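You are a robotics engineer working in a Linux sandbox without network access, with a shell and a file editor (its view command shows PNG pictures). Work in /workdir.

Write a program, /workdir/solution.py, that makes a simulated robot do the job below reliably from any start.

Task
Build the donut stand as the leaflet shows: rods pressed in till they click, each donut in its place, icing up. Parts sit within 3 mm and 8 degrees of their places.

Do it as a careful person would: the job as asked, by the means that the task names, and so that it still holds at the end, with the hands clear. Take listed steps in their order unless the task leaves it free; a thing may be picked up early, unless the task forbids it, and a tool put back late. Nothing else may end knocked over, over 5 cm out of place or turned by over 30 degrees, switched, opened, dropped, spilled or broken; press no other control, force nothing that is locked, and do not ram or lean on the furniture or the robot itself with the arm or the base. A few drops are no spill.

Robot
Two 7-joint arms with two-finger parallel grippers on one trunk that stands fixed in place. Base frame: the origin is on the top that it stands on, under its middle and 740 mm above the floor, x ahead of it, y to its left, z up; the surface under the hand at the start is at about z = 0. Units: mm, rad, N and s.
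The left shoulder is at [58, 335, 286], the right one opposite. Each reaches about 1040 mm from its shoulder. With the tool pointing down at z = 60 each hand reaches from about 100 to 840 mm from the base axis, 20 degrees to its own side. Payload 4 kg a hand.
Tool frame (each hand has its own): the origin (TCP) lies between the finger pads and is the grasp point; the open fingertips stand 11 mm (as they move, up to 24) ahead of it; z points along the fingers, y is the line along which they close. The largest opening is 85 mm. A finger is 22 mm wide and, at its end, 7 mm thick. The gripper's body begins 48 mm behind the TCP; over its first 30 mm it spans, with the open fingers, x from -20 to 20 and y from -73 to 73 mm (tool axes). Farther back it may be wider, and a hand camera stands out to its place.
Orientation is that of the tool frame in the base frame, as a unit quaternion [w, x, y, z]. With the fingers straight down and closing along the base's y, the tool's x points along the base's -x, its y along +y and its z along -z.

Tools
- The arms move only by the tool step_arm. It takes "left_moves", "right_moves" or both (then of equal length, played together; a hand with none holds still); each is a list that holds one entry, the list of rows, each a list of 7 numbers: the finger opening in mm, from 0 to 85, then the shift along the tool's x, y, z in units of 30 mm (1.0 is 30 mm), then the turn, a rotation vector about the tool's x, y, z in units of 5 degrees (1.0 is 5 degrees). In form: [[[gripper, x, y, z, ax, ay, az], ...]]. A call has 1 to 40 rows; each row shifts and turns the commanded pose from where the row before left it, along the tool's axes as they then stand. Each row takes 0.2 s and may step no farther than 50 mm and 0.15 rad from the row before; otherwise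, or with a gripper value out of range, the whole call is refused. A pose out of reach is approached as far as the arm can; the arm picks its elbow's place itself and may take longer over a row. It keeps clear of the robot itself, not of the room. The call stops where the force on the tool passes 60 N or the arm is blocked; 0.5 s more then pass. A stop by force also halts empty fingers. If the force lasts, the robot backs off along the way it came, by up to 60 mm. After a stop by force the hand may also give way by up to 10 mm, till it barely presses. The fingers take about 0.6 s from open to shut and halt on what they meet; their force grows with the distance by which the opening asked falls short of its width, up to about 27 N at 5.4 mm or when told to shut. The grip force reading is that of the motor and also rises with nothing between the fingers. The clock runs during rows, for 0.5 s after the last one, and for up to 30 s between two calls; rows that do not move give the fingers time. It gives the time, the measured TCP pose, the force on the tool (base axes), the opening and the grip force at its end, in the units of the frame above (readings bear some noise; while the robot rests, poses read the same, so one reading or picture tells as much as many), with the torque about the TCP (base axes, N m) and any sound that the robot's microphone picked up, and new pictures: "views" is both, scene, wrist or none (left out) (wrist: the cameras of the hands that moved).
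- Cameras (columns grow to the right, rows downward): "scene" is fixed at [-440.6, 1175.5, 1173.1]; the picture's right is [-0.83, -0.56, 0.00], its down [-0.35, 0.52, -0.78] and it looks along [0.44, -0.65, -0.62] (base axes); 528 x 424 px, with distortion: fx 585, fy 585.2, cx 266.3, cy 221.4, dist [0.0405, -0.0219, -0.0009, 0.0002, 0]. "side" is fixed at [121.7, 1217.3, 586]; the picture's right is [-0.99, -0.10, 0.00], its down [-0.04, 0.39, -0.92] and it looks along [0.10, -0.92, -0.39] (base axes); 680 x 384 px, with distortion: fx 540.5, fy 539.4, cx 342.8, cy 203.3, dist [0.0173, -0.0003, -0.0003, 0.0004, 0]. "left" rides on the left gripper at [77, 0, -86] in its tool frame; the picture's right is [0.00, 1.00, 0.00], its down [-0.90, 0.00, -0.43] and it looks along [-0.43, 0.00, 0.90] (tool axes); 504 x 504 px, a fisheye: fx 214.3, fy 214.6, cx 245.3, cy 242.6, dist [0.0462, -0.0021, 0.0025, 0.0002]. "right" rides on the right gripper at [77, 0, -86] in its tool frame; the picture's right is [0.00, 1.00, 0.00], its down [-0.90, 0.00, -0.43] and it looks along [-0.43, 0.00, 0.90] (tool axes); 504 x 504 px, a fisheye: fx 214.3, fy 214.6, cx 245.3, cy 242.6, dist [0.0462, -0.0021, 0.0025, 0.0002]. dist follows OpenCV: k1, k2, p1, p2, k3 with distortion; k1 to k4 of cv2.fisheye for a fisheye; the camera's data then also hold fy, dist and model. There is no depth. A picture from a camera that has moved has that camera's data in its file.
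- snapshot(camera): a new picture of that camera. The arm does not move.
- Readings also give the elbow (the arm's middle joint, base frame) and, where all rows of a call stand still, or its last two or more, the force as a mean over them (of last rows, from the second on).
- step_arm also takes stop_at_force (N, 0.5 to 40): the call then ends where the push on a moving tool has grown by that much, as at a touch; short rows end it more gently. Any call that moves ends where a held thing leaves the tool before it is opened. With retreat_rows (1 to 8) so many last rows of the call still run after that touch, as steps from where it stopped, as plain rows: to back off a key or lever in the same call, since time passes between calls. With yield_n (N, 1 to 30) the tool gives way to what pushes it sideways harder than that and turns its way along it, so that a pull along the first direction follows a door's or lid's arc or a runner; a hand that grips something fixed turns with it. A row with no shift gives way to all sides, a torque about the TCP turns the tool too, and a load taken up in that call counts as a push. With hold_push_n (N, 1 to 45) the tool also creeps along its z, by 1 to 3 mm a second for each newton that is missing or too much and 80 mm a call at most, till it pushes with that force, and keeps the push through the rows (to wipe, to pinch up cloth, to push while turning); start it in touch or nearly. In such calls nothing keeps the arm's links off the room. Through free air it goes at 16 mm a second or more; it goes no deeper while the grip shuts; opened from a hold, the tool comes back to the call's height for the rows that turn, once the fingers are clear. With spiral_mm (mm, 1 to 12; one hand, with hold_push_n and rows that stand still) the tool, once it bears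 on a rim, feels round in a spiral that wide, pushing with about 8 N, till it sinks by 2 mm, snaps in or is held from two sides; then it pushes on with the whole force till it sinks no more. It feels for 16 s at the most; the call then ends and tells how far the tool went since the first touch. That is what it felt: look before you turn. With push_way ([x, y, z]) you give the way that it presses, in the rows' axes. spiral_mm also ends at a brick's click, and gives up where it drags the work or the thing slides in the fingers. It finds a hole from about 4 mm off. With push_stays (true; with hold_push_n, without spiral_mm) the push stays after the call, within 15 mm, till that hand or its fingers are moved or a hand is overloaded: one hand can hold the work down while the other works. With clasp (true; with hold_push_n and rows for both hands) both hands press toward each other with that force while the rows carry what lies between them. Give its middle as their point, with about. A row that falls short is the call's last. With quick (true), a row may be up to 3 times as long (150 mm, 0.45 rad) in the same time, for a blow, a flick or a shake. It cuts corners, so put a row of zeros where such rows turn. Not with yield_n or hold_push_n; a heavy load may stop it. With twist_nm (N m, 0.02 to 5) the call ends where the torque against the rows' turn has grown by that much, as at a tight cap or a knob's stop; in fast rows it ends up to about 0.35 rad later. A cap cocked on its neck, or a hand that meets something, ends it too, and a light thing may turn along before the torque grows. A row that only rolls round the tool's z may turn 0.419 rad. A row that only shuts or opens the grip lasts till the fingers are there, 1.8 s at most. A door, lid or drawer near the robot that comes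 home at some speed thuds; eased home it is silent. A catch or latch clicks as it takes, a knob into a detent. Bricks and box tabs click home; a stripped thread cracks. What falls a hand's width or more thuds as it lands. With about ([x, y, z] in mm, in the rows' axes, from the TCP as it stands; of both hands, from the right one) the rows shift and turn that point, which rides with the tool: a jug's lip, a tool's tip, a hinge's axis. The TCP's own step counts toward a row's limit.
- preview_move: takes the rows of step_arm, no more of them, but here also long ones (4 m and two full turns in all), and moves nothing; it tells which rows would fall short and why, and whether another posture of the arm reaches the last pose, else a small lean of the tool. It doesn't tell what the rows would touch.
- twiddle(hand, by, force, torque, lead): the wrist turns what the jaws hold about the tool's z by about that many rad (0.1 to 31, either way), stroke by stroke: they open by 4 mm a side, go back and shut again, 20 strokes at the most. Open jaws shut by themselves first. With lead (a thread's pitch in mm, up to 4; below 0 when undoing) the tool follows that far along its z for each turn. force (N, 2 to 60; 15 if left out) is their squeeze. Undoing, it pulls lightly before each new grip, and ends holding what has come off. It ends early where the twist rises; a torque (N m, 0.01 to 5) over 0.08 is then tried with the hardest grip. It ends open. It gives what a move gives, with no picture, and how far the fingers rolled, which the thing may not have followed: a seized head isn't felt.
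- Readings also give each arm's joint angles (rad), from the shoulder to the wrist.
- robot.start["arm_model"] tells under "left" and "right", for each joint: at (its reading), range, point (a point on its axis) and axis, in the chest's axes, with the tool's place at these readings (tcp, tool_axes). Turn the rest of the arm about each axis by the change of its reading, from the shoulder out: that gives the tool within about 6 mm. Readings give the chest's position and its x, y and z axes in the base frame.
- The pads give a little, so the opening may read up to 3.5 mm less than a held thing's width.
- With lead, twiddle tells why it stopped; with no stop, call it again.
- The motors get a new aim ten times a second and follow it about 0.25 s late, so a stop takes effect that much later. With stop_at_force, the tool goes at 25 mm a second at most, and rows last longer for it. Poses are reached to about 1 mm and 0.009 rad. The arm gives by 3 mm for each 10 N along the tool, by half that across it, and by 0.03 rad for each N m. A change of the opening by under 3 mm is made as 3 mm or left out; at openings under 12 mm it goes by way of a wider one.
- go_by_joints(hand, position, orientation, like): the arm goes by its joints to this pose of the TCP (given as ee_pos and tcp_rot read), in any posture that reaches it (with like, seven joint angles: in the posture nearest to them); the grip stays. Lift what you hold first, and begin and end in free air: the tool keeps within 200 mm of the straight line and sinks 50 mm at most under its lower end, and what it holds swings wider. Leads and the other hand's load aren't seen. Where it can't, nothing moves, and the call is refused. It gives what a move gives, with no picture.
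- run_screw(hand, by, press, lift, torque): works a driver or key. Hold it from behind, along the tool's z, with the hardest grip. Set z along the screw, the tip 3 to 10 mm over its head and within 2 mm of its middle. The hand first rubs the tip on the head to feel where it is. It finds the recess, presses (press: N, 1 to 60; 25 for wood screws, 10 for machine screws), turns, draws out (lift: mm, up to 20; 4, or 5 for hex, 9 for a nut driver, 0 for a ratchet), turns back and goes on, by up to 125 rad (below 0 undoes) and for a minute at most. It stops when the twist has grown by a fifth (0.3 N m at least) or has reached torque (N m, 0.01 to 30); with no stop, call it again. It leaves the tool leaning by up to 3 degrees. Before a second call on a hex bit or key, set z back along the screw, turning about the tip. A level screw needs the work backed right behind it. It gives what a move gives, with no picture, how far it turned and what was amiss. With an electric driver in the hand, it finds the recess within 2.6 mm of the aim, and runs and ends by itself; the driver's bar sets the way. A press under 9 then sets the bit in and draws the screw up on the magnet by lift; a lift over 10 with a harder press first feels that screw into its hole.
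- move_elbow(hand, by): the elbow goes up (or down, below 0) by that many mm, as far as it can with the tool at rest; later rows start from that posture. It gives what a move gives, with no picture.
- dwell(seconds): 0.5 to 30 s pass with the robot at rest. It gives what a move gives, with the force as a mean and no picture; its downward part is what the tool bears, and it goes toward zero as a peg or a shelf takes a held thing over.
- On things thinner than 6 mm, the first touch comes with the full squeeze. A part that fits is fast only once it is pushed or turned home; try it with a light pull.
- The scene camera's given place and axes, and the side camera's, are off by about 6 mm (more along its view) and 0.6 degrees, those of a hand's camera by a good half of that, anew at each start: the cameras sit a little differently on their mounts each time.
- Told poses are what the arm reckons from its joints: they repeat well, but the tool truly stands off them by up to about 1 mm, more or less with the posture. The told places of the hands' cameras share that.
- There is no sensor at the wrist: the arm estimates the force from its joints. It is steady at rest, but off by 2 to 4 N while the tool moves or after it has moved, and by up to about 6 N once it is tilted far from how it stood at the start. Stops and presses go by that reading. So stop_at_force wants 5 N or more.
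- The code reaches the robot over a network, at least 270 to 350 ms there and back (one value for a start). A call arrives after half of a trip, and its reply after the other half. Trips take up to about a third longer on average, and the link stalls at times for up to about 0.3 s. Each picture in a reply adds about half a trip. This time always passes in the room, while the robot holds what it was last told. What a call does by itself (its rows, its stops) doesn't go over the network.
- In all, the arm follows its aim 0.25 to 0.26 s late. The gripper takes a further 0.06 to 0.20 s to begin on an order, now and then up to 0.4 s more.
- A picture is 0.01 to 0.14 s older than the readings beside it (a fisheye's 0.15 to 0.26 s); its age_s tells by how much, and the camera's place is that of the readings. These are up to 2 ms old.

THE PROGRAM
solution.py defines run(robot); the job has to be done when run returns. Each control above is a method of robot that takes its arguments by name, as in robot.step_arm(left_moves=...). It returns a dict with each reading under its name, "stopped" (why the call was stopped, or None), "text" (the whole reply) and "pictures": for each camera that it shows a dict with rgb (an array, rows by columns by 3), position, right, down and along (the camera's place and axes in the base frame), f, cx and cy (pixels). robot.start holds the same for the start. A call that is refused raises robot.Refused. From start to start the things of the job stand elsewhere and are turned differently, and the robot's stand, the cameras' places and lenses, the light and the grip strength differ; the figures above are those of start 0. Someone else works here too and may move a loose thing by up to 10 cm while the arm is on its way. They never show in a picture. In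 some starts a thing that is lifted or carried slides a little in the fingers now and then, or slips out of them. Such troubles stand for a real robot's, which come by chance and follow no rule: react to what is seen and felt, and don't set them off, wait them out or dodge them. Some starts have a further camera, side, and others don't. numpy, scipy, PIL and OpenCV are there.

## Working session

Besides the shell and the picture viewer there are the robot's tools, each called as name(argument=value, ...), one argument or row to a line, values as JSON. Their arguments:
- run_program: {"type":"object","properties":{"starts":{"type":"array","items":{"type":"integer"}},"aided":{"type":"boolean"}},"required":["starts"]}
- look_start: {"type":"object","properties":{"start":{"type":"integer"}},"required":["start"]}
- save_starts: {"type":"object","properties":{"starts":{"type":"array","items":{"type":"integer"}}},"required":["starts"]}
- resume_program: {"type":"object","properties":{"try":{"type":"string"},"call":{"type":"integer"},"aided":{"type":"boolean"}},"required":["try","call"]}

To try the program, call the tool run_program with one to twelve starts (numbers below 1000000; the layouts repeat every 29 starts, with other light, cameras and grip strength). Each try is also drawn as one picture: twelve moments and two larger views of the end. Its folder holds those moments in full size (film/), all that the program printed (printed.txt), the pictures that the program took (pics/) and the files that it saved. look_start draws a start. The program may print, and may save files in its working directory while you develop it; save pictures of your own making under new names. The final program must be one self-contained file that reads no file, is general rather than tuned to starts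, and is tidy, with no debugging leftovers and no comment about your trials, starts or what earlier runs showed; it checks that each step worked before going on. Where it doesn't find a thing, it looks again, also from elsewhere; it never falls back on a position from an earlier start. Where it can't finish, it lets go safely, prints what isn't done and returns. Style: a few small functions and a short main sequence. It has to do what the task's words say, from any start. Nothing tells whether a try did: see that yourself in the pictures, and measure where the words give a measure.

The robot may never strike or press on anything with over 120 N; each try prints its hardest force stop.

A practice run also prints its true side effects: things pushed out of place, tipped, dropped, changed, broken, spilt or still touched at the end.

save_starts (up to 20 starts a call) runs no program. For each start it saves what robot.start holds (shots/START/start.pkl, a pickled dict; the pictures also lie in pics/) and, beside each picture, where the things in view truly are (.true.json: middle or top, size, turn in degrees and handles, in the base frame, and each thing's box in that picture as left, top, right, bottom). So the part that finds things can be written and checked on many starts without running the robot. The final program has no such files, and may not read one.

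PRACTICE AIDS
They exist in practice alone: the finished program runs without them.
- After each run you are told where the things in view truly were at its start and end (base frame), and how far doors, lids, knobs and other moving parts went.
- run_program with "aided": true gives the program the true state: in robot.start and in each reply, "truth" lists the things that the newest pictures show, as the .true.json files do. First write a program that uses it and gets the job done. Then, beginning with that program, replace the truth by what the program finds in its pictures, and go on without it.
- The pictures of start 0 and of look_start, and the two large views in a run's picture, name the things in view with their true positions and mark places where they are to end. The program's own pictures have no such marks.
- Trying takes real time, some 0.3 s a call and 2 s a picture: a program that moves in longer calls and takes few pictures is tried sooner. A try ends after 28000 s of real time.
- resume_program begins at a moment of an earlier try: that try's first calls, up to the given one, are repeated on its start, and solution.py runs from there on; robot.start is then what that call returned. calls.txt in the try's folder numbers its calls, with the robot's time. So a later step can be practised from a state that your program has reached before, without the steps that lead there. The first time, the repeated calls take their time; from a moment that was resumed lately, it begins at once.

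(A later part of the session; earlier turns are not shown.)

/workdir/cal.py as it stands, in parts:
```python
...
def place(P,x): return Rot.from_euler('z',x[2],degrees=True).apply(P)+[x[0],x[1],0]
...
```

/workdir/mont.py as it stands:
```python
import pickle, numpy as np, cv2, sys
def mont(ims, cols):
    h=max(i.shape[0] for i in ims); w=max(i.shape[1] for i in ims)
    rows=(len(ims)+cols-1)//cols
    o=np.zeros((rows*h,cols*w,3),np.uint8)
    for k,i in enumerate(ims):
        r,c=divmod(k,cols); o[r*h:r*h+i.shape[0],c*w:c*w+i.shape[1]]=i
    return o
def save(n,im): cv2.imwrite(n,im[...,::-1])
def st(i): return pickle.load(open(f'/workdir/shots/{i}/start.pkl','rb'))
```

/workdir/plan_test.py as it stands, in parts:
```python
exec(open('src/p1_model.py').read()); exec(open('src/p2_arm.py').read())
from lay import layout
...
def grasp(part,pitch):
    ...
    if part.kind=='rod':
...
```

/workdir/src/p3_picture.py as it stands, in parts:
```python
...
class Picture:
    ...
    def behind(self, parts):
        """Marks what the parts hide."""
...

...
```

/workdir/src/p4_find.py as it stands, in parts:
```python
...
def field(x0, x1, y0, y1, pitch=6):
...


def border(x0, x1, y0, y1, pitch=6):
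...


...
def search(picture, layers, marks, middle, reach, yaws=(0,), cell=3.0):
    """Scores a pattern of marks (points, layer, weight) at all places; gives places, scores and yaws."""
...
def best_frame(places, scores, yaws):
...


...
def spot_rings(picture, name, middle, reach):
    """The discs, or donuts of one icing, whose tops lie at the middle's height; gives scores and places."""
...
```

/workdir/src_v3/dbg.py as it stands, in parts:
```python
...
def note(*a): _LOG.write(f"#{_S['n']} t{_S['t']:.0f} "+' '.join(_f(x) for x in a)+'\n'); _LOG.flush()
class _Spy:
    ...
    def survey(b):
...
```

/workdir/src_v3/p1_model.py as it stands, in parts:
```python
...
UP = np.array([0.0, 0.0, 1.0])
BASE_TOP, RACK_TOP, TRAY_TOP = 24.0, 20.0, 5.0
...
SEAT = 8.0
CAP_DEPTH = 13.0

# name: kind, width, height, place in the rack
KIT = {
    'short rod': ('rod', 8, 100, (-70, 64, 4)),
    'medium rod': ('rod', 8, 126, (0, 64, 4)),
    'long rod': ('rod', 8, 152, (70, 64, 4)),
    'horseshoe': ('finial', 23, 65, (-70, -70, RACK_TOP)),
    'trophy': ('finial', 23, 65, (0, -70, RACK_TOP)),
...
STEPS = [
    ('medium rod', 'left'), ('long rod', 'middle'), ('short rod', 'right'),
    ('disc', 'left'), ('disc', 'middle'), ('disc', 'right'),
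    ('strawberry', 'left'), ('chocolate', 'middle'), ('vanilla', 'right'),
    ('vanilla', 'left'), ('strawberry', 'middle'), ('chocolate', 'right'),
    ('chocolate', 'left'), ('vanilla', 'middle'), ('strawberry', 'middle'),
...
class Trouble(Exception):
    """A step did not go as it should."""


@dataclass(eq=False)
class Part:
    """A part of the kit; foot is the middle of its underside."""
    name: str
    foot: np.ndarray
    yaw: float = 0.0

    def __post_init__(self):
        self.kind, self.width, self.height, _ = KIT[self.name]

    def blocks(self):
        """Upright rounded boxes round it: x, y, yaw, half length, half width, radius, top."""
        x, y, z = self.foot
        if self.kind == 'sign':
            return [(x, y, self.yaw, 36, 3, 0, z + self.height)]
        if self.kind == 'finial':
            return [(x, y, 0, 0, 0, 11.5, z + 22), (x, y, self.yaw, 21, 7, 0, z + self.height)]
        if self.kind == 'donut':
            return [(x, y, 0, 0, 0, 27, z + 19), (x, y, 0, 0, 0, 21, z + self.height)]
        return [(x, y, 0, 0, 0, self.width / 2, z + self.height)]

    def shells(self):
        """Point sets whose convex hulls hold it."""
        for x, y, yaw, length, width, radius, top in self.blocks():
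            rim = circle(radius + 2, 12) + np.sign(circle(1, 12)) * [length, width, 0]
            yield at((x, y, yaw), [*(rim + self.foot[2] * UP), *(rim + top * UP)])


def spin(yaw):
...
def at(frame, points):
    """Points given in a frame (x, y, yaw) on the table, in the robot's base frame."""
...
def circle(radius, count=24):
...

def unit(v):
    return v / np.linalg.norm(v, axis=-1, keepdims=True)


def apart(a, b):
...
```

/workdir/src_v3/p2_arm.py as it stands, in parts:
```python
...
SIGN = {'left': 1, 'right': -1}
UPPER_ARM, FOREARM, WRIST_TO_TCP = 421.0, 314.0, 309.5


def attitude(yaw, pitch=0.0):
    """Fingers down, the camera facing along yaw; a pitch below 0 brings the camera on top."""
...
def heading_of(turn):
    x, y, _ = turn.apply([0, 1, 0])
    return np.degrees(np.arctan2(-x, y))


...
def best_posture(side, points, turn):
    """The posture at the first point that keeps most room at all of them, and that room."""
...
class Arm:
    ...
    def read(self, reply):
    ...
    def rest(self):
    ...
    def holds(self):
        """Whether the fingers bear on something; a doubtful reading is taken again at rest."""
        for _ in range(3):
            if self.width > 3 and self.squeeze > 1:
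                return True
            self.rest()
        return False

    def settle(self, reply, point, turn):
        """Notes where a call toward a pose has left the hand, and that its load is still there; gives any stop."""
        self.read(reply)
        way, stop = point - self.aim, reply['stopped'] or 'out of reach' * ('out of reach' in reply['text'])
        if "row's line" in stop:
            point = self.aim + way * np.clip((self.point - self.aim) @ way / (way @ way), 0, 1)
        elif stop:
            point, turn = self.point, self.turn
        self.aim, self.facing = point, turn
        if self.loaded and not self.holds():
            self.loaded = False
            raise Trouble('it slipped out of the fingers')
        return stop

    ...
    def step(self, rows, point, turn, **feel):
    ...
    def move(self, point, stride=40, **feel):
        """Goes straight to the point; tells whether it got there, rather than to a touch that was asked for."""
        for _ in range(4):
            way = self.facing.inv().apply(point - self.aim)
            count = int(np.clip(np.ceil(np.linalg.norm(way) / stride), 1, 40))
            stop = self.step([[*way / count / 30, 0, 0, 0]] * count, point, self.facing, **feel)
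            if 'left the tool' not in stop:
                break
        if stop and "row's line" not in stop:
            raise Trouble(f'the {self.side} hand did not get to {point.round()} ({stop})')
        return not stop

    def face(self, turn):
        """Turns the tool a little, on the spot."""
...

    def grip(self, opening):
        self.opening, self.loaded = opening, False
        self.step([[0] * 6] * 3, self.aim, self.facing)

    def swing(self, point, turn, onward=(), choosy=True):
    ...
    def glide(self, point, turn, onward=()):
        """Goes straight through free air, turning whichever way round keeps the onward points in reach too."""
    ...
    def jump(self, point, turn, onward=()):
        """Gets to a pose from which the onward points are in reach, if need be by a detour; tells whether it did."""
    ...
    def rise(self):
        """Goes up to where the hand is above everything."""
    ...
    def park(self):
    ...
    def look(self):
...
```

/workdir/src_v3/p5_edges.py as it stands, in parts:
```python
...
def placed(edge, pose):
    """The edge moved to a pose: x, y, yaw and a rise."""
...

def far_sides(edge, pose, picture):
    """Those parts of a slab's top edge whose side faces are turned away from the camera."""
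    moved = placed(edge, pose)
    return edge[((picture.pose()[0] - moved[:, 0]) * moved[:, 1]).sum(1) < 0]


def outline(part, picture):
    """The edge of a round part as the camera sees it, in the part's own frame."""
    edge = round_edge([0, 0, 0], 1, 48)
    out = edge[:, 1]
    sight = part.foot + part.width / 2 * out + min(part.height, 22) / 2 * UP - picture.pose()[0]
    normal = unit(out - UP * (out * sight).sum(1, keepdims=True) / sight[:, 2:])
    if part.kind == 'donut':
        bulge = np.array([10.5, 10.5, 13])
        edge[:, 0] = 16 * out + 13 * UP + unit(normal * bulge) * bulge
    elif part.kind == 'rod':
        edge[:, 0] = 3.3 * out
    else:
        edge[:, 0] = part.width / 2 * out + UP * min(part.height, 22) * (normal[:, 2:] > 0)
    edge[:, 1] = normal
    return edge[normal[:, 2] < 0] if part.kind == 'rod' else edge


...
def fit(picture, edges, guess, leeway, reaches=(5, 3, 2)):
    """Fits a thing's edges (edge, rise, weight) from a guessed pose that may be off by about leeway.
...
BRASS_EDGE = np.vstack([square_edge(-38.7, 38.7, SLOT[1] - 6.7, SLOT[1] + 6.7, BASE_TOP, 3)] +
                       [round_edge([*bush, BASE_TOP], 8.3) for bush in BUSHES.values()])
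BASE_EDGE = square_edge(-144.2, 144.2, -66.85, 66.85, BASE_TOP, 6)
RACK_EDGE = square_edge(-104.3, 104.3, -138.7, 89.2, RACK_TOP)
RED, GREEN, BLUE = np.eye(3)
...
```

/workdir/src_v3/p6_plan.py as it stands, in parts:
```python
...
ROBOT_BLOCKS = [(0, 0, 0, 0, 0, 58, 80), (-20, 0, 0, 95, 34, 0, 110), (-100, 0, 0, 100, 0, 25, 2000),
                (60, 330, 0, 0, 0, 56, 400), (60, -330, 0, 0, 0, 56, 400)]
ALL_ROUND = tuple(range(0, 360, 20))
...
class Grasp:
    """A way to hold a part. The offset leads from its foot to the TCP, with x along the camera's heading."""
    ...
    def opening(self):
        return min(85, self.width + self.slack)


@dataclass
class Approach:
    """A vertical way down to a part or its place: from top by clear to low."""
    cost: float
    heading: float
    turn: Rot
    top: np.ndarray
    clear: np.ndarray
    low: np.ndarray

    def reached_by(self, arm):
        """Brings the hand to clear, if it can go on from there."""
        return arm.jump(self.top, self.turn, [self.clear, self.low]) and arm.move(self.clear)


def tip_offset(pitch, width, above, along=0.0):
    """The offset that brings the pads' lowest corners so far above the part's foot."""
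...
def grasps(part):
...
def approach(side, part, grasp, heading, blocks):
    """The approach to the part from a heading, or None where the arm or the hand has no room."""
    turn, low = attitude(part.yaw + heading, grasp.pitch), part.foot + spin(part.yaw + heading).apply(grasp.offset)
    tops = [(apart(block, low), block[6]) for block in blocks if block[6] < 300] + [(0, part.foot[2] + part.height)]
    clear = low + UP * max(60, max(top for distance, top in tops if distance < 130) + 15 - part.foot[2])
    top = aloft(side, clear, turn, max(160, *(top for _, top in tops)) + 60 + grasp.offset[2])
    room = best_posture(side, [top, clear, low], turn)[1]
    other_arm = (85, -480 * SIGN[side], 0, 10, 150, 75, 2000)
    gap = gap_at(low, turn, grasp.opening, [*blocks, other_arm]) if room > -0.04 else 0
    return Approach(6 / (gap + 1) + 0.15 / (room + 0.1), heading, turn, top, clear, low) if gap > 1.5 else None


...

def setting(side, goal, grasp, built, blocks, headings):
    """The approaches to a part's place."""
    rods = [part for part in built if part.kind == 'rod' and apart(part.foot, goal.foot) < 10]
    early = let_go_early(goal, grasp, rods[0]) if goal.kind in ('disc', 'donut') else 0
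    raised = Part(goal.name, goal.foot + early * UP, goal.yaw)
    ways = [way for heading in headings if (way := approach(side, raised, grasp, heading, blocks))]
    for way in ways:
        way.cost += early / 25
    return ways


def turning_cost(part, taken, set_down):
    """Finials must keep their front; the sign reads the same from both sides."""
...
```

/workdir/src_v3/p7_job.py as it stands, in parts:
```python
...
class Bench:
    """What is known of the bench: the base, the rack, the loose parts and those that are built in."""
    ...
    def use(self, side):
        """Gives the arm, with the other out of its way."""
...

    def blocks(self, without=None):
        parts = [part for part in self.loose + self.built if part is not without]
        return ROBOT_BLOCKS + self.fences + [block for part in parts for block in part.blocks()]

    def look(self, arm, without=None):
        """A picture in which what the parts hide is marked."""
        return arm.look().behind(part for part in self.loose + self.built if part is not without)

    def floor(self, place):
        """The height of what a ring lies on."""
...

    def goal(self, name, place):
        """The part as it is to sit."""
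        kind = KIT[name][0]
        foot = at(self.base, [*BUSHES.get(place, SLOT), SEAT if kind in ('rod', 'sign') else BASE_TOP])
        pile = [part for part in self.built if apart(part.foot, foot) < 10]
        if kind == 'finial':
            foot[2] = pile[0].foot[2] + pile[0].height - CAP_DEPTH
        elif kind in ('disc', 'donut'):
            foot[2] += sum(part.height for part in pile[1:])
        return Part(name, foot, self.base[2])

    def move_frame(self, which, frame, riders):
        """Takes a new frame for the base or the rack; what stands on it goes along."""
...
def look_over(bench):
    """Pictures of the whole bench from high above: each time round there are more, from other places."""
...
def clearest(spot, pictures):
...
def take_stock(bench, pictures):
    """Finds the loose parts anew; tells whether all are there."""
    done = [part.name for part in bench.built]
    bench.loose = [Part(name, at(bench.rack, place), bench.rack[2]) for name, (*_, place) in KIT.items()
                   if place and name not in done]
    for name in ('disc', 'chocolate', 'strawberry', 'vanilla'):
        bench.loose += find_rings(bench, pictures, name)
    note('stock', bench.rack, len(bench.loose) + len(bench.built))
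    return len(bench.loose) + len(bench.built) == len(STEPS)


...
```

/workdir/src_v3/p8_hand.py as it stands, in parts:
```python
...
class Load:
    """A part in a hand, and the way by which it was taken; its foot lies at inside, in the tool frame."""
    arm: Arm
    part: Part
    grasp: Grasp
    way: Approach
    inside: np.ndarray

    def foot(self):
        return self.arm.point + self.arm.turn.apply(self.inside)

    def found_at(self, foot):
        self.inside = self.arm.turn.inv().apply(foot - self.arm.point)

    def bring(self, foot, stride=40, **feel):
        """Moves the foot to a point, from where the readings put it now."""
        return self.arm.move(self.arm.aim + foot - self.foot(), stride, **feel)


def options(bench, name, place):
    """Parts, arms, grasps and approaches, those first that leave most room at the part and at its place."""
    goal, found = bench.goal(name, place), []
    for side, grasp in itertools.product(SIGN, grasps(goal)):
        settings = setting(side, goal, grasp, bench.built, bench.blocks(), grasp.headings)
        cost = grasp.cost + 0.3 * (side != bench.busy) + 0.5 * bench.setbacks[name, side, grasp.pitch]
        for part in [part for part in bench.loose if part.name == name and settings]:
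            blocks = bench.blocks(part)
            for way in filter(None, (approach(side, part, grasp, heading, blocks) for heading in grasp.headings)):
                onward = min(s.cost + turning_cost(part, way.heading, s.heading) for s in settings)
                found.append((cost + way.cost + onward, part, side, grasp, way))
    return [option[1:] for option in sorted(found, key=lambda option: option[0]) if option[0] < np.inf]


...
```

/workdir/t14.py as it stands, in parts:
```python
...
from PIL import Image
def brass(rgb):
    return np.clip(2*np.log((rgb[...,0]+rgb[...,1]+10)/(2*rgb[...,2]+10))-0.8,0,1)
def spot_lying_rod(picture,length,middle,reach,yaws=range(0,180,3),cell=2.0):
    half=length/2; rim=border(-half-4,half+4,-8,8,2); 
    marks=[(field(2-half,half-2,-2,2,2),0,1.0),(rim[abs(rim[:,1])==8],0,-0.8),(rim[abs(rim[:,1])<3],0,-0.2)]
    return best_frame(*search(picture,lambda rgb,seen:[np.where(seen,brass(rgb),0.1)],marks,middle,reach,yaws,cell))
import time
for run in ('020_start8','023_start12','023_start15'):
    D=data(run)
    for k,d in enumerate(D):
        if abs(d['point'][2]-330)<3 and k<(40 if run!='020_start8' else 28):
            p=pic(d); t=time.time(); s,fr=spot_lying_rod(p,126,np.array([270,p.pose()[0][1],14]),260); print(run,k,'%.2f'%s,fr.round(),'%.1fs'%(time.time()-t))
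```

```bash
cd /workdir && cp -r src src_v4 && python3 - <<'P'
import re
def sub(f,a,b,n=1):
    s=open(f).read(); assert s.count(a)>=1,(f,a); assert n!=1 or s.count(a)==1,(f,a,s.count(a)); open(f,'w').write(s.replace(a,b))
f='src/p1_model.py'
s=open(f).read()
a=s.index('@dataclass(eq=False)'); b=s.index('        x, y, z = self.foot\n')
s=s[:a]+'''class Part:
    """A part of the kit; foot is the middle of its underside, axis the way from there to its top."""

    def __init__(self, name, foot, yaw=0.0, axis=UP):
        self.name, self.foot, self.yaw, self.axis = name, foot, yaw, axis
        self.kind, self.width, self.height, self.home = KIT[name]
        self.is_ring, self.lying = self.kind in ('disc', 'donut'), axis[2] < 0.75

    def along(self, share):
        return self.foot + share * self.height * self.axis

    def axes(self, heading):
        """Its own axes, turned about its z by the heading."""
        tilt = np.arccos(self.axis[2]) * spin(bearing_of(self.axis)).apply([0, 1, 0])
        return Rot.from_rotvec(tilt) * spin(self.yaw + heading)

    def blocks(self):
        """Upright rounded boxes round it: x, y, yaw, half length, half width, radius, top."""
        if self.axis[2] < 1:
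            top = max(self.foot[2], self.along(1)[2]) + 4
            return [(*self.along(0.5)[:2], bearing_of(self.axis), apart(self.foot, self.along(0.5)), 0, self.width / 2, top)]
'''+s[b:]
s=s.replace('''def unit(v):''','''def bearing_of(way):
    return np.degrees(np.arctan2(way[1], way[0]))


def unit(v):''')
open(f,'w').write(s)

f='src/p2_arm.py'
sub(f,'''    x, y, _ = turn.apply([0, 1, 0])
    return np.degrees(np.arctan2(-x, y))
''','''    return bearing_of(turn.apply([0, 1, 0])) - 90
''')
sub(f,'''UPPER_ARM, FOREARM, WRIST_TO_TCP = 421.0, 314.0, 309.5
''','''UPPER_ARM, FOREARM, WRIST_TO_TCP = 421.0, 314.0, 309.5
TOUCH, CREEP = 6.0, 1.2  # the force that counts as a touch, and the stride in which one is felt for
''')
sub(f,'''        for _ in range(3):
            if self.width > 3 and self.squeeze > 1:''','''        for _ in range(4):
            if self.width > 3 and self.squeeze > 0.4:''')
sub(f,'''    def grip(self, opening):
        self.opening, self.loaded = opening, False
        self.step([[0] * 6] * 3, self.aim, self.facing)
''','''    def sink(self, by):
        """Goes straight down, creeping at the end; tells whether it got there, rather than to a touch."""
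        end = self.aim - by * UP
        return ((by < 20 or self.move(end + 8 * UP, 10, stop_at_force=TOUCH))
                and self.move(end, CREEP, stop_at_force=TOUCH))

    def grip(self, *openings):
        """Moves the fingers through the openings in turn."""
        self.opening, self.loaded = openings[-1], False
        rows = [[float(opening)] + [0.0] * 6 for opening in (*openings, self.opening, self.opening)]
        self.settle(self.robot.step_arm(**{f'{self.side}_moves': [rows]}), self.aim, self.facing)
''')

f='src/p4_find.py'
open(f,'a').write('''def brass(rgb):
    return np.clip(2 * np.log((rgb[..., 0] + rgb[..., 1] + 10) / (2 * rgb[..., 2] + 10)) - 0.8, 0, 1)


def spot_rod_top(picture, rod):
    """The end of a standing rod, which may glare; gives a score and its place."""
    def layers(rgb, seen):
        return [np.where(seen, np.maximum(brass(rgb), np.clip((rgb[..., 1] - 215) / 30, 0, 0.8)), 0.2)]

    tip, sight = circle(1, 16)[circle(1, 16)[:, 0] > 0], rod.along(1) - picture.pose()[0]
    sides = np.vstack([field(-16, 0, y, y, 1) for y in (-5.5, 5.5)])
    marks = [(field(-16, 0, -2.5, 2.5, 1), 0, 0.65), (sides, 0, -0.65), (2.5 * tip, 0, 0.35), (5.5 * tip, 0, -0.35)]
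    score, frame = best_frame(*search(picture, layers, marks, rod.along(1), 22,
                                      bearing_of(sight) + np.arange(-30, 31, 10), 0.7))
    return score, np.array([*frame[:2], rod.along(1)[2]]) + unit(sight * [1, 1, 0])


def spot_lying_rod(picture, length, middle, reach, yaws=range(0, 180, 3), cell=2.0):
    """A brass bar at the middle's height; gives a score and its frame."""
    rim = border(-length / 2 - 4, length / 2 + 4, -8, 8, 2)
    marks = [(field(2 - length / 2, length / 2 - 2, -2.5, 2.5, 1), 0, 1.0),
             (rim[abs(rim[:, 1]) == 8], 0, -0.8), (rim[abs(rim[:, 1]) < 3], 0, -0.2)]
    return best_frame(*search(picture, lambda rgb, seen: [np.where(seen, brass(rgb), 0.1)],
                              marks, middle, reach, yaws, cell))


''')

f='src/p5_edges.py'
sub(f,'''def far_sides(edge, pose, picture):
    """Those parts of a slab's top edge whose side faces are turned away from the camera."""
    moved = placed(edge, pose)
    return edge[((picture.pose()[0] - moved[:, 0]) * moved[:, 1]).sum(1) < 0]
''','''def faces_camera(edge, pose, picture):
    """For each point of a slab's top edge, whether the side face under it is turned to the camera."""
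    moved = placed(edge, pose)
    return ((picture.pose()[0] - moved[:, 0]) * moved[:, 1]).sum(1) > 0
''')

f='src/p6_plan.py'
sub(f,'''        return min(85, self.width + self.slack)

''','''        return min(85, self.width + self.slack)

    def pose(self, part, heading):
        """The TCP and the tool's turn at the part; for a lying rod, heading 180 makes the other end its foot."""
        if part.lying and heading:
            part, heading = Part(part.name, part.along(1), part.yaw + 180, -part.axis), 0
        return part.foot + part.axes(heading).apply(self.offset), part.axes(heading) * attitude(0, self.pitch)

''')
sub(f,'''    if part.kind == 'rod':
        return [Grasp(p, part.height * UP - attitude(0, p).apply([-0.6 * p, 0, -43]), 8, 16, cost=abs(p) / 20)
                for p in (0, -10, 10, -20, 20)]
    if part.kind == 'finial':
        flats = (11.25, 168.75, 191.25, 348.75)
        return [Grasp(p, tip_offset(p, 23, 4), 23, 14, flats, abs(p) / 50) for p in (0, -12, 12, -24, 24, -34)]
''','''    if part.lying:
        return [Grasp(p, [2.5, 0, part.height / 2 + shift] - attitude(0, p).apply([-11, 0, 24]), 8, 14,
                      cost=abs(p - 45) / 40 + abs(shift) / 30) for p in (45, 55, 35) for shift in (0, -15, 15)]
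    if part.kind == 'rod':
        return [Grasp(p, part.height * UP - attitude(0, p).apply([-0.6 * p, 0, -43]), 8, 30, cost=abs(p) / 20)
                for p in (0, -10, 10, -20, 20)]
    if part.kind == 'finial':
        return [Grasp(p, tip_offset(p, 23, 4), 23, 14, (0, 180), abs(p) / 50) for p in (0, -12, 12, -24, 24, -34)]
''')
sub(f,'''    turn, low = attitude(part.yaw + heading, grasp.pitch), part.foot + spin(part.yaw + heading).apply(grasp.offset)
    tops = [(apart(block, low), block[6]) for block in blocks if block[6] < 300] + [(0, part.foot[2] + part.height)]
''','''    low, turn = grasp.pose(part, heading)
    tops = [(apart(block, low), block[6]) for block in blocks if block[6] < 300] + [(0, part.along(1)[2])]
''')
sub(f,"if goal.kind in ('disc', 'donut') else 0","if goal.is_ring and rods else 0")

f='src/p7_job.py'
sub(f,'''    def blocks(self, without=None):
        parts = [part for part in self.loose + self.built if part is not without]
        return ROBOT_BLOCKS + self.fences + [block for part in parts for block in part.blocks()]
''','''    def blocks(self, without=None):
        """What the hand has to keep clear of, as it goes for a part."""
        parts = [part for part in self.loose + self.built if part is not without]
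        slabs = [(*self.base, 144, 67, 0, BASE_TOP), (*at(self.rack, [0, -25, 0])[:2], self.rack[2], 104, 114, 0, RACK_TOP)]
        slabs = [slab for slab in slabs if without and max(without.along(0.5)[2], self.floor(without.foot)) < slab[6]]
        return ROBOT_BLOCKS + self.fences + slabs + [block for part in parts for block in part.blocks()]
''')
sub(f,'''    def goal(self, name, place):''','''    def in_rack(self, name):
        return Part(name, at(self.rack, KIT[name][3]), self.rack[2])

    def goal(self, name, place):''')
sub(f,'''    bench.loose = [Part(name, at(bench.rack, place), bench.rack[2]) for name, (*_, place) in KIT.items()
                   if place and name not in done]
''','''    bench.loose = [bench.in_rack(name) for name, (*_, home) in KIT.items() if home and name not in done]
''')
P
grep -n "far_sides" src/*.py *.py | head
```

```text
src/p8_hand.py:40:    pose, share = fit(picture, [(far_sides(RACK_EDGE, guess, picture), BLUE, 1)], guess, [4, 4, 2, 0.5], (7, 4, 2))
src/p8_hand.py:109:    edges = [(BRASS_EDGE, BLUE, 1), (far_sides(BASE_EDGE, guess, picture), -(RED + GREEN + BLUE) / 3, 0.7)]
solution.py:491:def far_sides(edge, pose, picture):
solution.py:875:    pose, share = fit(picture, [(far_sides(RACK_EDGE, guess, picture), BLUE, 1)], guess, [4, 4, 2, 0.5], (7, 4, 2))
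solution.py:944:    edges = [(BRASS_EDGE, BLUE, 1), (far_sides(BASE_EDGE, guess, picture), -(RED + GREEN + BLUE) / 3, 0.7)]
t4.py:17:                    e=straight_edge((*a,24),(*b,24),(*o,0)); far=len(far_sides(e,pose,p))>0
t4.py:29:                    e=round_edge([x,0,31],28); off('disc far',p,far_sides(e,pose,p),pose,-RED)
t4.py:32:                    e=straight_edge((*a,20),(*b,20),(*o,0)); far=len(far_sides(e,pose,p))>0
t8.py:9:        guess=[*d['rack'],0]; e=placed(far_sides(RACK_EDGE,guess,p),guess)
t9.py:12:        a,sa=fit(p,[(far_sides(RACK_EDGE,g,p),BLUE,1)],g,[4,4,2,.5],(7,4,2))
```

```bash
cd /workdir && cat vt.py; for r in 020_start8 023_start12 020_start3; do echo $r; grep -n 'thud\|TROUBLE\| grip \|STEP' runs/$r/log.txt | cut -c1-150 | grep -B3 -m1 'thud\|slipped'; done; grep -l 'thud' runs/*/log.txt
```

```text
import glob,pickle,types,time
for _f in sorted(glob.glob('/workdir/src/p[1-5]_*.py')): exec(open(_f).read())
from mont import mont,save,st
def fake(d,mounting=None):
    return types.SimpleNamespace(mounting=np.zeros(6) if mounting is None else mounting,width=d['width'],point=d['point'],turn=Rot.from_quat(d['turn']),side=d['side'])
def sets(pat='runs/01[01]_start*/data.pkl'):
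    for f in sorted(glob.glob(pat)):
        D=pickle.load(open(f,'rb')); T={}
        for d in D:
            for t in d['truth'] or []: T[(t['name'],tuple(t['centre']))]=t
        yield f.split('/')[1],D,list(T.values())
def startsets():
    import lay
    for i in range(29):
        s=st(i); D=[]
        for side in SIGN:
            w,x,y,z=s[side+'_tcp_rot']; D.append(dict(tag='start',side=side,pic=s['pictures'][side],point=np.array(s[side+'_ee_pos']),turn=[x,y,z,w],width=85))
        yield i,D,lay.truth(i)

def pic(d,cal=True): return Picture(d['pic'],fake(d,d.get('mounting') if cal else None))
def data(run): return pickle.load(open(glob.glob(f'/workdir/runs/{run}*/data.pkl')[0],'rb'))
020_start8
56:#51 t180 STEP 0 medium rod left
69:#61 t205 grip 8.10 36.60 [0.25 -0.09 0.10]
77:#68 t217  . step r 318.8 150.6 302.9 F -2.1 0.1 1.3 w 0.00 28.50  heard: thud | stopped in row 25 (right hand): the held thing left the tool; the c
023_start12
71:#65 t192 STEP 0 medium rod left
86:#77 t223 grip 8.10 30.60 [-0.28 -0.17 0.20]
92:#82 t232 TROUBLE it slipped out of the fingers
020_start3
509:#396 t900 grip 50.70 5.90 [-0.68 0.37 0.16]
529:#411 t932 STEP 14 strawberry middle
541:#420 t955 grip 49.10 1.60 [-0.76 -0.06 0.16]
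549:#427 t963  . step l 309.8 -68.1 247.6 F 2.1 1.9 -1.5 w 48.90 0.10  heard: thud | stopped in row 6 (left hand): the held thing left the tool; the c
runs/020_start3/log.txt
runs/020_start8/log.txt
runs/023_start10/log.txt
runs/023_start13/log.txt
runs/023_start15/log.txt
runs/023_start9/log.txt
```

```bash
cd /workdir && grep -n 'thud' runs/023_start{9,10,13,15}/log.txt | cut -c1-200; python3 - <<'P'
s=open('/workdir/src/p8_hand.py').read()
head=s[:s.index('def options(')]
new=head+'''def options(bench, goal):
    """Parts, arms, grasps and approaches, those first that leave most room at the part and at its goal."""
    parts, found = [part for part in bench.loose if part.name == goal.name], []
    for side, grasp in itertools.product(SIGN, grasps(parts[0]) if parts else []):
        settings = setting(side, goal, grasp, bench.built, bench.blocks(parts[0] if goal.home else None))
        cost = grasp.cost + 0.3 * (side != bench.busy) + 0.5 * bench.setbacks[goal.name, side, grasp.pitch]
        for part in parts if settings else []:
            blocks, headings = bench.blocks(part), (0, 180) if part.lying else grasp.headings
            for way in filter(None, (approach(side, part, grasp, heading, blocks) for heading in headings)):
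                onward = min(s.cost + turning_cost(part, way.heading, s.heading) for s in settings)
                found.append((cost + way.cost + onward, part, side, grasp, way))
    return [option[1:] for option in sorted(found, key=lambda option: option[0]) if option[0] < np.inf]


def measure_rack(bench, picture):
    """Fits the rack's outline against the table; tells whether it was found."""
    guess, edge = [*bench.rack, 0], RACK_EDGE.copy()
    edge[faces_camera(edge, guess, picture), 0, 2] = 0
    pose, share = fit(picture, [(edge, BLUE, 1)], guess, [4, 4, 2, 0.5], (7, 4, 2))
    note('rack', pose - guess, share)
    if share > 0.5:
        bench.move_frame('rack', pose, [part for part in bench.loose if part.home and not part.lying])
    return share > 0.5


def measure_lean(picture, rod):
    """A rod that has been handled may lean in its hole."""
    score, top = spot_rod_top(picture, rod)
    note('lean', score, top - rod.along(1))
    if score < 0.5:
        raise Trouble('it is not in the rack')
    if apart(top, rod.foot) > 3:
        pivot = rod.foot + 8 * UP
        rod.axis = unit(top - pivot)
        rod.foot = pivot - 8 * rod.axis


def measure_ring(picture, part, reach):
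    """Where a disc or donut is, within reach of where it is thought to be."""
    found = spot_rings(picture, part.name, part.foot + UP * min(part.height, 21), reach)
    if not found:
        raise Trouble('it is not where it should be')
    guess = Part(part.name, np.array([*found[0][1][:2], part.foot[2]]))
    pose, share = fit(picture, [(outline(guess, picture), None, 1)], [*guess.foot[:2], 0, guess.foot[2]],
                      [2, 2, 0.01, 0.3], (4, 2))
    note('ring', found[0][0], guess.foot - part.foot, pose[[0, 1, 3]] - part.foot, share)
    return np.array([*pose[:2], part.foot[2]]) if share > 0.4 else guess.foot


def reach_round(arm, part, low, up):
    """Lowers the open fingers round the part; beside one that lies they feel for the ground. Gives their place."""
    arm.move(low + 55 * up)
    arm.move(low + 40 * up)
    if not arm.move(arm.aim + low + 8 * part.lying * up - arm.point, 10, stop_at_force=7):
        raise Trouble('the fingers met something')
    if part.lying:
        low = low if arm.sink(15) else arm.point + 1.2 * UP
        arm.move(low)
    return low


def close_on(bench, arm, part, grasp, way):
    """Shuts the fingers on the part and lifts it."""
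    (low, turn), up = grasp.pose(part, way.heading), UP if part.lying else part.axis
    arm.face(turn)
    low = reach_round(arm, part, low, up)
    if part.is_ring and apart(measure_ring(bench.look(arm, part), part, 15), part.foot) > 4:
        raise Trouble('it is not between the fingers')
    arm.grip(*(56, 53, 50, 47, 44) if part.kind == 'donut' else (0,))
    arm.rest()
    note('grip', arm.width, arm.squeeze, arm.point - low)
    if not arm.holds() or not -12 < arm.width - grasp.width < 3:
        arm.grip(grasp.opening)
        raise Trouble('the fingers missed it')
    foot = low - (turn * attitude(0, grasp.pitch).inv()).apply(grasp.offset)
    bench.load = Load(arm, part, grasp, way.heading, arm.turn.inv().apply(foot - arm.point) * [1, 0, 1])
    bench.loose.remove(part)
    arm.loaded = True
    arm.move(low + 25 * up, 8)
    arm.move(arm.aim + way.clear - way.low - 25 * UP)
    arm.move(way.top)


def take(bench, goal):
    for part, side, grasp, way in options(bench, goal)[:6]:
        note('take', goal.name, side, grasp.pitch, grasp.width, way.heading, way.cost)
        arm = bench.use(side)
        arm.grip(grasp.opening)
        if way.reached_by(arm):
            break
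    else:
        raise Trouble('it is not to be seen, or no hand has room to take it')
    arm.move(way.low + 70 * UP)
    if part.is_ring:
        part.foot = measure_ring(bench.look(arm, part), part, 25)
    elif not part.lying:
        if not measure_rack(bench, bench.look(arm)):
            raise Trouble('the rack is not where it was')
        if part.kind == 'rod' and bench.setbacks[part.name]:
            measure_lean(arm.look(), part)
    close_on(bench, arm, part, grasp, way)


# ---------------------------------------------------------------- setting a part

# where to try for a hole, in turn, with x along the hand's heading
TRIES = sorted(np.vstack([[0, 0, 0], field(-2.6, 2.6, -2.6, 2.6, 1.29)]), key=lambda p: np.hypot(p[0], 1.3 * p[1]))[:22]


def measure_base(bench, picture):
    guess = [*bench.base, 0]
    far_edge = BASE_EDGE[~faces_camera(BASE_EDGE, guess, picture)]
    edges = [(BRASS_EDGE, BLUE, 1), (far_edge, -(RED + GREEN + BLUE) / 3, 0.7)]
    pose, share = fit(picture, edges, guess, [2, 2, 0.5, 1], (4, 2))
    note('base', pose - guess, share)
    if share > 0.4:
        bench.move_frame('base', pose, bench.built)


def touch_down(load, spot):
    """Touches a rod down on a level spot, to learn how far it stands out of the fingers."""
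    load.bring(spot + 28 * UP)
    if load.bring(spot - 10 * UP, CREEP, stop_at_force=TOUCH):
        raise Trouble('the rod does not touch down')
    note('touch', load.foot() - spot, load.arm.force)
    load.found_at(np.array([*load.foot()[:2], spot[2]]))
    load.bring(spot + 4 * UP)


def measure_foot(load):
    """Looks at a held rod's foot against the white base."""
    picture, (x, y, z) = load.arm.look(), load.foot()
    pose, share = fit(picture, [(outline(Part(load.part.name, load.foot()), picture), BLUE, 1)], [x, y, 0, z],
                      [2, 2, 0.01, 0.01], (4, 2))
    note('foot', spin(-heading_of(load.arm.turn)).apply(pose[[0, 1, 3]] - [x, y, z]), share)
    if share > 0.5:
        load.found_at(pose[[0, 1, 3]])


def thread(load, mouth, depth, above=12):
    """Lowers the foot through the mouth; where it lands on the rim, lifts it and tries a little aside.

    Tells whether it then came to bear on something, short of the depth."""
    arm = load.arm
    for offset in TRIES:
        spot = mouth + spin(heading_of(arm.facing)).apply(offset)
        load.bring(spot + above * UP)
        free = load.bring(spot - 5 * UP, CREEP, stop_at_force=TOUCH) and arm.sink(depth - 5)
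        sunk = mouth[2] - load.foot()[2]
        note('tried', offset, spin(-heading_of(arm.facing)).apply(load.foot() - mouth), depth, arm.force)
        if free or sunk > 3.5:
            return not free
        above = 4 - sunk
        arm.move(arm.aim + 4 * UP)
    raise Trouble('it does not go in')


def release(bench):
    arm = bench.load.arm
    arm.grip(bench.load.grasp.opening)
    bench.load = None
    arm.move(arm.aim + 15 * UP, 8)


def set_rod(bench, goal, way, mouth):
    """Presses it down till it clicks; if that takes much, it slides up in the fingers till the palm bears on it."""
    load, arm = bench.load, bench.load.arm
    touch_down(load, mouth + arm.facing.apply([0, 15, 0]))
    measure_foot(load)
    arm.clicks = 0
    thread(load, mouth, BASE_TOP - SEAT + 3, above=4)
    if not arm.clicks and load.foot()[2] > SEAT + 3.5:
        raise Trouble('it jams in the bush')
    while not arm.clicks:
        if arm.force[2] > 55 or arm.point[2] + 48 < goal.height:
            raise Trouble('it did not click')
        arm.move(arm.aim - 3 * UP)
    note('pressed', arm.point, arm.force)
    arm.move(arm.point)
    release(bench)


def set_ring(bench, goal, way, mouth):
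    """Leads it down its rod and looks whether it lies in its place; if it slips on the way, it gets there too."""
    load, arm = bench.load, bench.load.arm
    try:
        thread(load, mouth, mouth[2] - (way.low - load.grasp.offset)[2] - (0.5 if goal.kind == 'disc' else 1.5))
    except Slipped:
        print(f'The {goal.name} slipped as it was led down.')
    release(bench)
    arm.move(np.array([*arm.aim[:2], way.clear[2]]))
    measure_ring(arm.look(), goal, 8)


def set_finial(bench, goal, way, mouth):
    """Sets it on its rod, then pinches its flat figure, which turns it true and tells that it is there."""
    load, arm = bench.load, bench.load.arm
    try:
        thread(load, mouth, CAP_DEPTH + 5)
    except Slipped:
        print(f'The {goal.name} slipped as it was set on.')
    release(bench)
    figure = Part(goal.name, goal.foot + spin(goal.yaw).apply([0, -6.7, 0]), goal.yaw,
                  Rot.from_euler('xz', [-FIGURE_LEAN, goal.yaw], degrees=True).apply(UP))
    pinch = Grasp(load.grasp.pitch, tip_offset(load.grasp.pitch, 3, 48), 3, 30)
    point, turn = pinch.pose(figure, way.heading)
    arm.move(point)
    arm.glide(point, turn)
    arm.grip(0)
    there = 0.8 < arm.width < 9
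    note('pinch', arm.width, arm.squeeze, arm.force)
    arm.grip(pinch.opening)
    arm.move(arm.aim + 25 * UP, 12)
    arm.face(way.turn)
    if not there:
        raise Trouble('it is not on its rod')


def set_sign(bench, goal, way, mouth):
    if not thread(bench.load, mouth, BASE_TOP - SEAT + 5):
        raise Trouble('it does not come to rest in the slot')
    release(bench)


def carry(bench, goal):
    """Brings the load above its goal; gives the way by which it is to go down."""
    load = bench.load
    ways = setting(load.arm.side, goal, load.grasp, bench.built, bench.blocks())
    costs = [way.cost + turning_cost(load.part, load.heading, way.heading) for way in ways]
    for k in np.argsort(costs)[:5]:
        note('set', ways[k].heading, costs[k])
        if costs[k] < np.inf and ways[k].reached_by(load.arm):
            return ways[k]
    raise Trouble('its place is out of reach')


def build_in(bench, place):
    """Carries the load to its place, measures the base once more, and sets it there."""
    load, goal = bench.load, bench.goal(bench.load.part.name, place)
    arm, way = load.arm, carry(bench, goal)
    level = max([rod.along(1)[2] for rod in bench.built if apart(rod.foot, goal.foot) < 10], default=BASE_TOP)
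    load.bring(np.array([*goal.foot[:2], level + (55 if level == BASE_TOP else 35)]))
    measure_base(bench, bench.look(arm).behind([Part(goal.name, load.foot(), goal.yaw)]))
    goal = bench.goal(goal.name, place)
    arm.face(load.grasp.pose(goal, way.heading)[1])
    setter = {'rod': set_rod, 'finial': set_finial, 'sign': set_sign}.get(goal.kind, set_ring)
    setter(bench, goal, way, np.array([*goal.foot[:2], level]))
    bench.built.append(goal)
    arm.move(np.array([*arm.aim[:2], max(arm.aim[2], way.clear[2])]))
    arm.move(way.top)


'''
new=new.replace('''    """A part in a hand, and the way by which it was taken; its foot lies at inside, in the tool frame."""''','''    """A part in a hand, and the heading from which it was taken; its foot lies at inside, in the tool frame."""''').replace('    way: Approach\n','    heading: float\n')
open('/workdir/src/p8_hand.py','w').write(new)

open('/workdir/src/p9_main.py','w').write('''# ---------------------------------------------------------------- making mishaps good


def stand_back(bench):
    """Sets the load down where it lay, or in its place in the rack."""
    load, name = bench.load, bench.load.part.name
    home = bench.in_rack(name) if load.part.home else load.part
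    way = carry(bench, home)
    if home.home:
        load.bring(home.foot + 60 * UP)
        measure_rack(bench, bench.look(load.arm))
        home = bench.in_rack(name)
    if home.kind == 'rod':
        touch_down(load, at(bench.rack, [home.home[0] + 16, home.home[1], RACK_TOP]))
    thread(load, home.foot + 13 * UP, 17 if home.home else 13)
    release(bench)
    bench.loose.append(home)
    load.arm.move(np.array([*load.arm.aim[:2], way.clear[2]]))
    load.arm.move(way.top)


def free_hand(bench):
    """Gets the working hand empty and above everything; a load that can't go back is let go where it touches down."""
    arm = bench.arms[bench.busy]
    try:
        arm.rise()
        if arm.loaded:
            bench.setbacks[bench.load.part.name, arm.side, bench.load.grasp.pitch] += 1
            stand_back(bench)
    except Trouble as trouble:
        print(f'Freeing the hand: {trouble}.')
        note('TROUBLE again', trouble)
        if arm.loaded:
            arm.sink(bench.load.foot()[2])
            release(bench)
        arm.rise()


def look_again(bench):
    """Finds the loose parts anew, and the base and the rack if they have been moved; gives the pictures."""
    for pictures in look_over(bench):
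        for which, spot, least in (('base', spot_base, 0.5), ('rack', spot_rack, 0.55)):
            old = getattr(bench, which)
            score, frame = max((spot(p, old, 130, old[2] + np.arange(-30, 31, 2)) for p in pictures), key=lambda f: f[0])
            note('again', which, score, frame - old)
            if score > least and apart(frame, old) > 9:
                bench.move_frame(which, frame, bench.built if which == 'base' else [])
        if take_stock(bench, pictures):
            break
    return pictures


def two_views(bench, spot, across):
    """Two pictures from above a spot, one from either side of it."""
    def plan(side, yaw):
        points = [spot + s * across - attitude(yaw).apply([77, 0, 215]) for s in (-70, 70)]
        return best_posture(side, points, attitude(yaw))[1], side, attitude(yaw), points

    _, side, turn, (first, second) = max(itertools.starmap(plan, itertools.product(SIGN, ALL_ROUND)), key=lambda p: p[0])
    arm = bench.use(side)
    if not arm.jump(first + 60 * UP, turn, [first, second]):
        raise Trouble('no hand gets above it')
    pictures = [arm.look() for point in (first, second) if arm.move(point)]
    arm.rise()
    return pictures


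def meeting(cameras, points):
    """Where the sight lines from the cameras through the points meet."""
    across = [np.eye(3) - np.outer(sight, sight) for sight in unit(np.subtract(points, cameras))]
    return np.linalg.solve(sum(across), sum(plane @ camera for plane, camera in zip(across, cameras)))


def find_fallen_rod(bench, pictures, name):
    """The rod as it lies on the bench, if it does."""
    length, standing = KIT[name][2], [part for part in bench.loose if part.kind == 'rod']
    score, frame = clearest(lambda p, middle, reach: spot_lying_rod(p.behind(standing), length, [*middle, 14], reach), pictures)
    note('fallen', score, frame)
    if score < 0.4:
        return None
    middle = at(frame, [0, 0, 14])
    views = two_views(bench, middle, spin(frame[2]).apply([0, 1, 0]))
    scores, frames = zip(*(spot_lying_rod(view, length, middle, 30, frame[2] + np.arange(-14, 14, 0.5), 0.8) for view in views))
    foot, top = (meeting([view.pose()[0] for view in views], [at(f, [x, 0, 14]) for f in frames]) for x in (-length / 2, length / 2))
    note('lies', scores, foot, top, np.linalg.norm(top - foot))
    axis = unit((top - foot) * [1, 1, abs(top - foot)[2] > 6])
    rod = Part(name, (foot + top - length * axis) / 2, bearing_of(axis), axis)
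    return rod if min(scores) > 0.4 and abs(axis[2]) < 0.7 else None


def make_good(bench, name):
    """Looks again after a mishap, and stands a rod that has fallen back in the rack."""
    pictures = look_again(bench)
    if KIT[name][0] == 'rod' and (rod := find_fallen_rod(bench, pictures, name)):
        bench.loose = [rod if part.name == name else part for part in bench.loose]
        take(bench, bench.in_rack(name))
        stand_back(bench)


# ---------------------------------------------------------------- the job


def do_step(bench, name, place):
    """Builds one part in; after a mishap it frees the hand, looks again and begins anew."""
    done = len(bench.built)
    for attempt in range(6):
        try:
            if attempt:
                make_good(bench, name)
            take(bench, bench.goal(name, place))
            build_in(bench, place)
        except Trouble as trouble:
            print(f'The {name} ({place}): {trouble}.')
            note('TROUBLE', trouble)
            bench.setbacks[name] += 1
            free_hand(bench)
        if len(bench.built) > done:
            return
    raise Trouble(f'the {name} could not be built in')


def run(robot):
    bench = Bench(robot)
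    try:
        survey(bench)
        for name, place in STEPS:
            do_step(bench, name, place)
    except Trouble as trouble:
        print(f'Stopped: {trouble}. Not done:', ', '.join(f'{n} ({p})' for n, p in STEPS[len(bench.built):]))
    else:
        print('The donut stand is built.')
    for arm in bench.arms.values():
        arm.park()


''')
def sub(f,a,b):
    s=open(f).read(); assert s.count(a)==1,(f,a,s.count(a)); open(f,'w').write(s.replace(a,b))
import os; os.chdir('/workdir')
sub('src/p1_model.py','''    """A step did not go as it should."""
''','''    """A step did not go as it should."""


class Slipped(Trouble):
    """The load has left the fingers."""
''')
sub('src/p1_model.py','CAP_DEPTH = 13.0\n','CAP_DEPTH, FIGURE_LEAN = 13.0, 9.5\n')
sub('src/p2_arm.py',"raise Trouble('it slipped out","raise Slipped('it slipped out")
sub('src/p6_plan.py','def setting(side, goal, grasp, built, blocks, headings):','def setting(side, goal, grasp, built, blocks):')
sub('src/p6_plan.py','for heading in headings if (way','for heading in grasp.headings if (way')
P
./build.sh - 0 0; cat plan_test.py
```

```text
runs/023_start9/log.txt:274:#222 t476  . step r 276.5 -50.4 144.8 F -0.7 -1.7 -0.9 w 69.50 0.00 3.0 -1.5 1.3 1.9 0.9 1.5 1.0 e339 heard: thud
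runs/023_start10/log.txt:329:#263 t526  . step r 267.8 43.6 173.4 F -0.6 -1.3 1.8 w 69.20 0.10 1.4 0.5 0.0 1.8 0.5 1.1 -2.2 e652 heard: thud
runs/023_start13/log.txt:500:#395 t813  . step r 150.5 -819.9 350.1 F -0.4 -1.7 1.0 w 67.20 0.10 -1.4 0.5 0.0 1.1 -0.0 1.6 0.2 e664 heard: thud
runs/023_start15/log.txt:633:#497 t969  . step r 149.7 -820.4 350.1 F 0.5 1.1 -1.0 w 67.50 0.00 -1.4 0.5 0.0 1.1 -0.0 1.6 0.2 e664 heard: thud
exec(open('src/p1_model.py').read()); exec(open('src/p2_arm.py').read())
from lay import layout
import sys,time,os
SW=eval(os.environ.get('SW','(0,)'))
PITCH={'rod':(0,-10,10,-20,20),'disc':(-36,-28,0,-15),'donut':(-36,-28,0,-15),'finial':(0,-12,12,-24,24,-36),'sign':(15,8,25,35,-38,-46)}
OPEN={'rod':26,'disc':68,'donut':66,'finial':38,'sign':85}
def grasp(part,pitch):
    a=np.radians(abs(pitch)); tip=fingertip(part.width)
    if part.kind=='rod':
        v=attitude(0,pitch).apply([-0.6*pitch,0,-43]); return np.array([0,0,part.height])-v
    low={'disc':2.0,'donut':5.5,'finial':3,'sign':24}[part.kind]
    return np.array([-pitch/7,0,low+tip*np.cos(a)+11*np.sin(a)])
def rate(side,foot,off,yaw,pitch,H,blocks,top):
    R=attitude(yaw,pitch); p=foot+spin(yaw).apply(off)
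    room=max(min(posture(side,np.array([p[0],p[1],z]),R,sw)[1] for z in (p[2],top)) for sw in SW)
    if room<0: return None
    P=p+R.apply(H)
    gap=min(clearance(P,blocks),((435+0.6*P[:,2]-P[:,0])*.85)[P[:,2]<275].min())
    if gap<2: return None
    return 1/(gap+1)*6+0.15/(room+0.1),gap,room
for i in (map(int,sys.argv[1:]) if sys.argv[1:] else range(29)):
    L=layout(i); base=L['base']; rack=(*np.mean(L['discs'],0)[:2],list(L['fin'].values())[0][2])
    parts=[Part(n,at(rack,k[3]),rack[2]) for n,k in KIT.items() if k[3]]+[Part('disc',np.array([*d[:2],20.])) for d in L['discs']]+[Part(d[0],np.array([*d[1:],5.])) for d in L['donuts']]
    ymax=max(d[2] for d in L['donuts']); ymin=at(rack,[[104,87,0],[104,-140,0]])[:,1].min()
    fixed=[(0,0,0,0,0,75,2000),(60,330,0,0,0,70,400),(60,-330,0,0,0,70,400),(300,ymax+295,0,500,200,0,100),(300,ymin-230,0,500,200,0,70)]
    placed=[]; level={k:24. for k in BUSHES}; rodtop={}; out=[]; t0=time.time()
    for name,where in STEPS:
        best=None; kind=KIT[name][0]; H=hull(OPEN[kind]); Hp=hull(min(85,KIT[name][1]+10))
        xy=BUSHES.get(where,SLOT); z={'rod':8,'sign':6}.get(kind) or level[where]
        goal=at(base,[*xy,z]); top=310 if kind=='rod' else 260
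        cands=[p for p in parts if p.name==name]
        for side in SIGN:
          for pitch in PITCH[kind]:
            off=grasp(cands[0],pitch)
            others=lambda q:fixed+[b for p in parts+placed if p is not q for b in p.blocks()]
            ys={'finial':[0,180],'sign':[90,270]}.get(kind)
            Y=ys or range(0,360,20)
            gl=goal.copy(); drop=0
            if kind in('disc','donut'):
                P=off+attitude(0,pitch).apply(Hp); rt=[p for p in placed if p.kind=='rod' and apart(p.foot,goal)<5][0]
                over=P[np.hypot(P[:,0],P[:,1])<8,2].min(initial=999)
                drop=max(0,rt.foot[2]+rt.height+4-over-goal[2]); gl[2]+=drop
            pl={y:rate(side,gl,off,base[2]+y,pitch,Hp,others(None),top) for y in Y}
            pl={y:v for y,v in pl.items() if v}
            if not pl: continue
            for part in cands:
                B=others(part)
                for y in Y:
                    a=rate(side,part.foot,off,part.yaw+y,pitch,H,B,top)
                    if not a: continue
                    for y2,b in pl.items():
                        flip=0
                        if kind=='finial' and y2!=y: continue
                        if kind=='sign' and y2!=y: flip=5
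                        c=a[0]+b[0]+flip+0.15*PITCH[kind].index(pitch)+drop/25
                        if best is None or c<best[0]: best=(c,side,pitch,part,y,y2,a,b,flip,drop)
        if best is None: out.append(f'{name}:NONE!!!!'); part=cands[0]
        else:
            c,side,pitch,part,y,y2,a,b,flip,drop=best
            out.append(f"{name[:4]}:{side[0]}{pitch}"+('FLIP' if flip else '')+(f'v{drop:.0f}' if drop>5 else '')+(f"({a[1]:.0f},{a[2]:.2f};{b[1]:.0f},{b[2]:.2f})" if min(a[1],b[1])<3.5 or min(a[2],b[2])<.12 else ''))
        parts.remove(part); part.foot=goal; part.yaw=base[2]; placed.append(part)
        if kind in('disc','donut'): level[where]+=part.height
    print(i,' '.join(out),round(time.time()-t0),flush=True)
```

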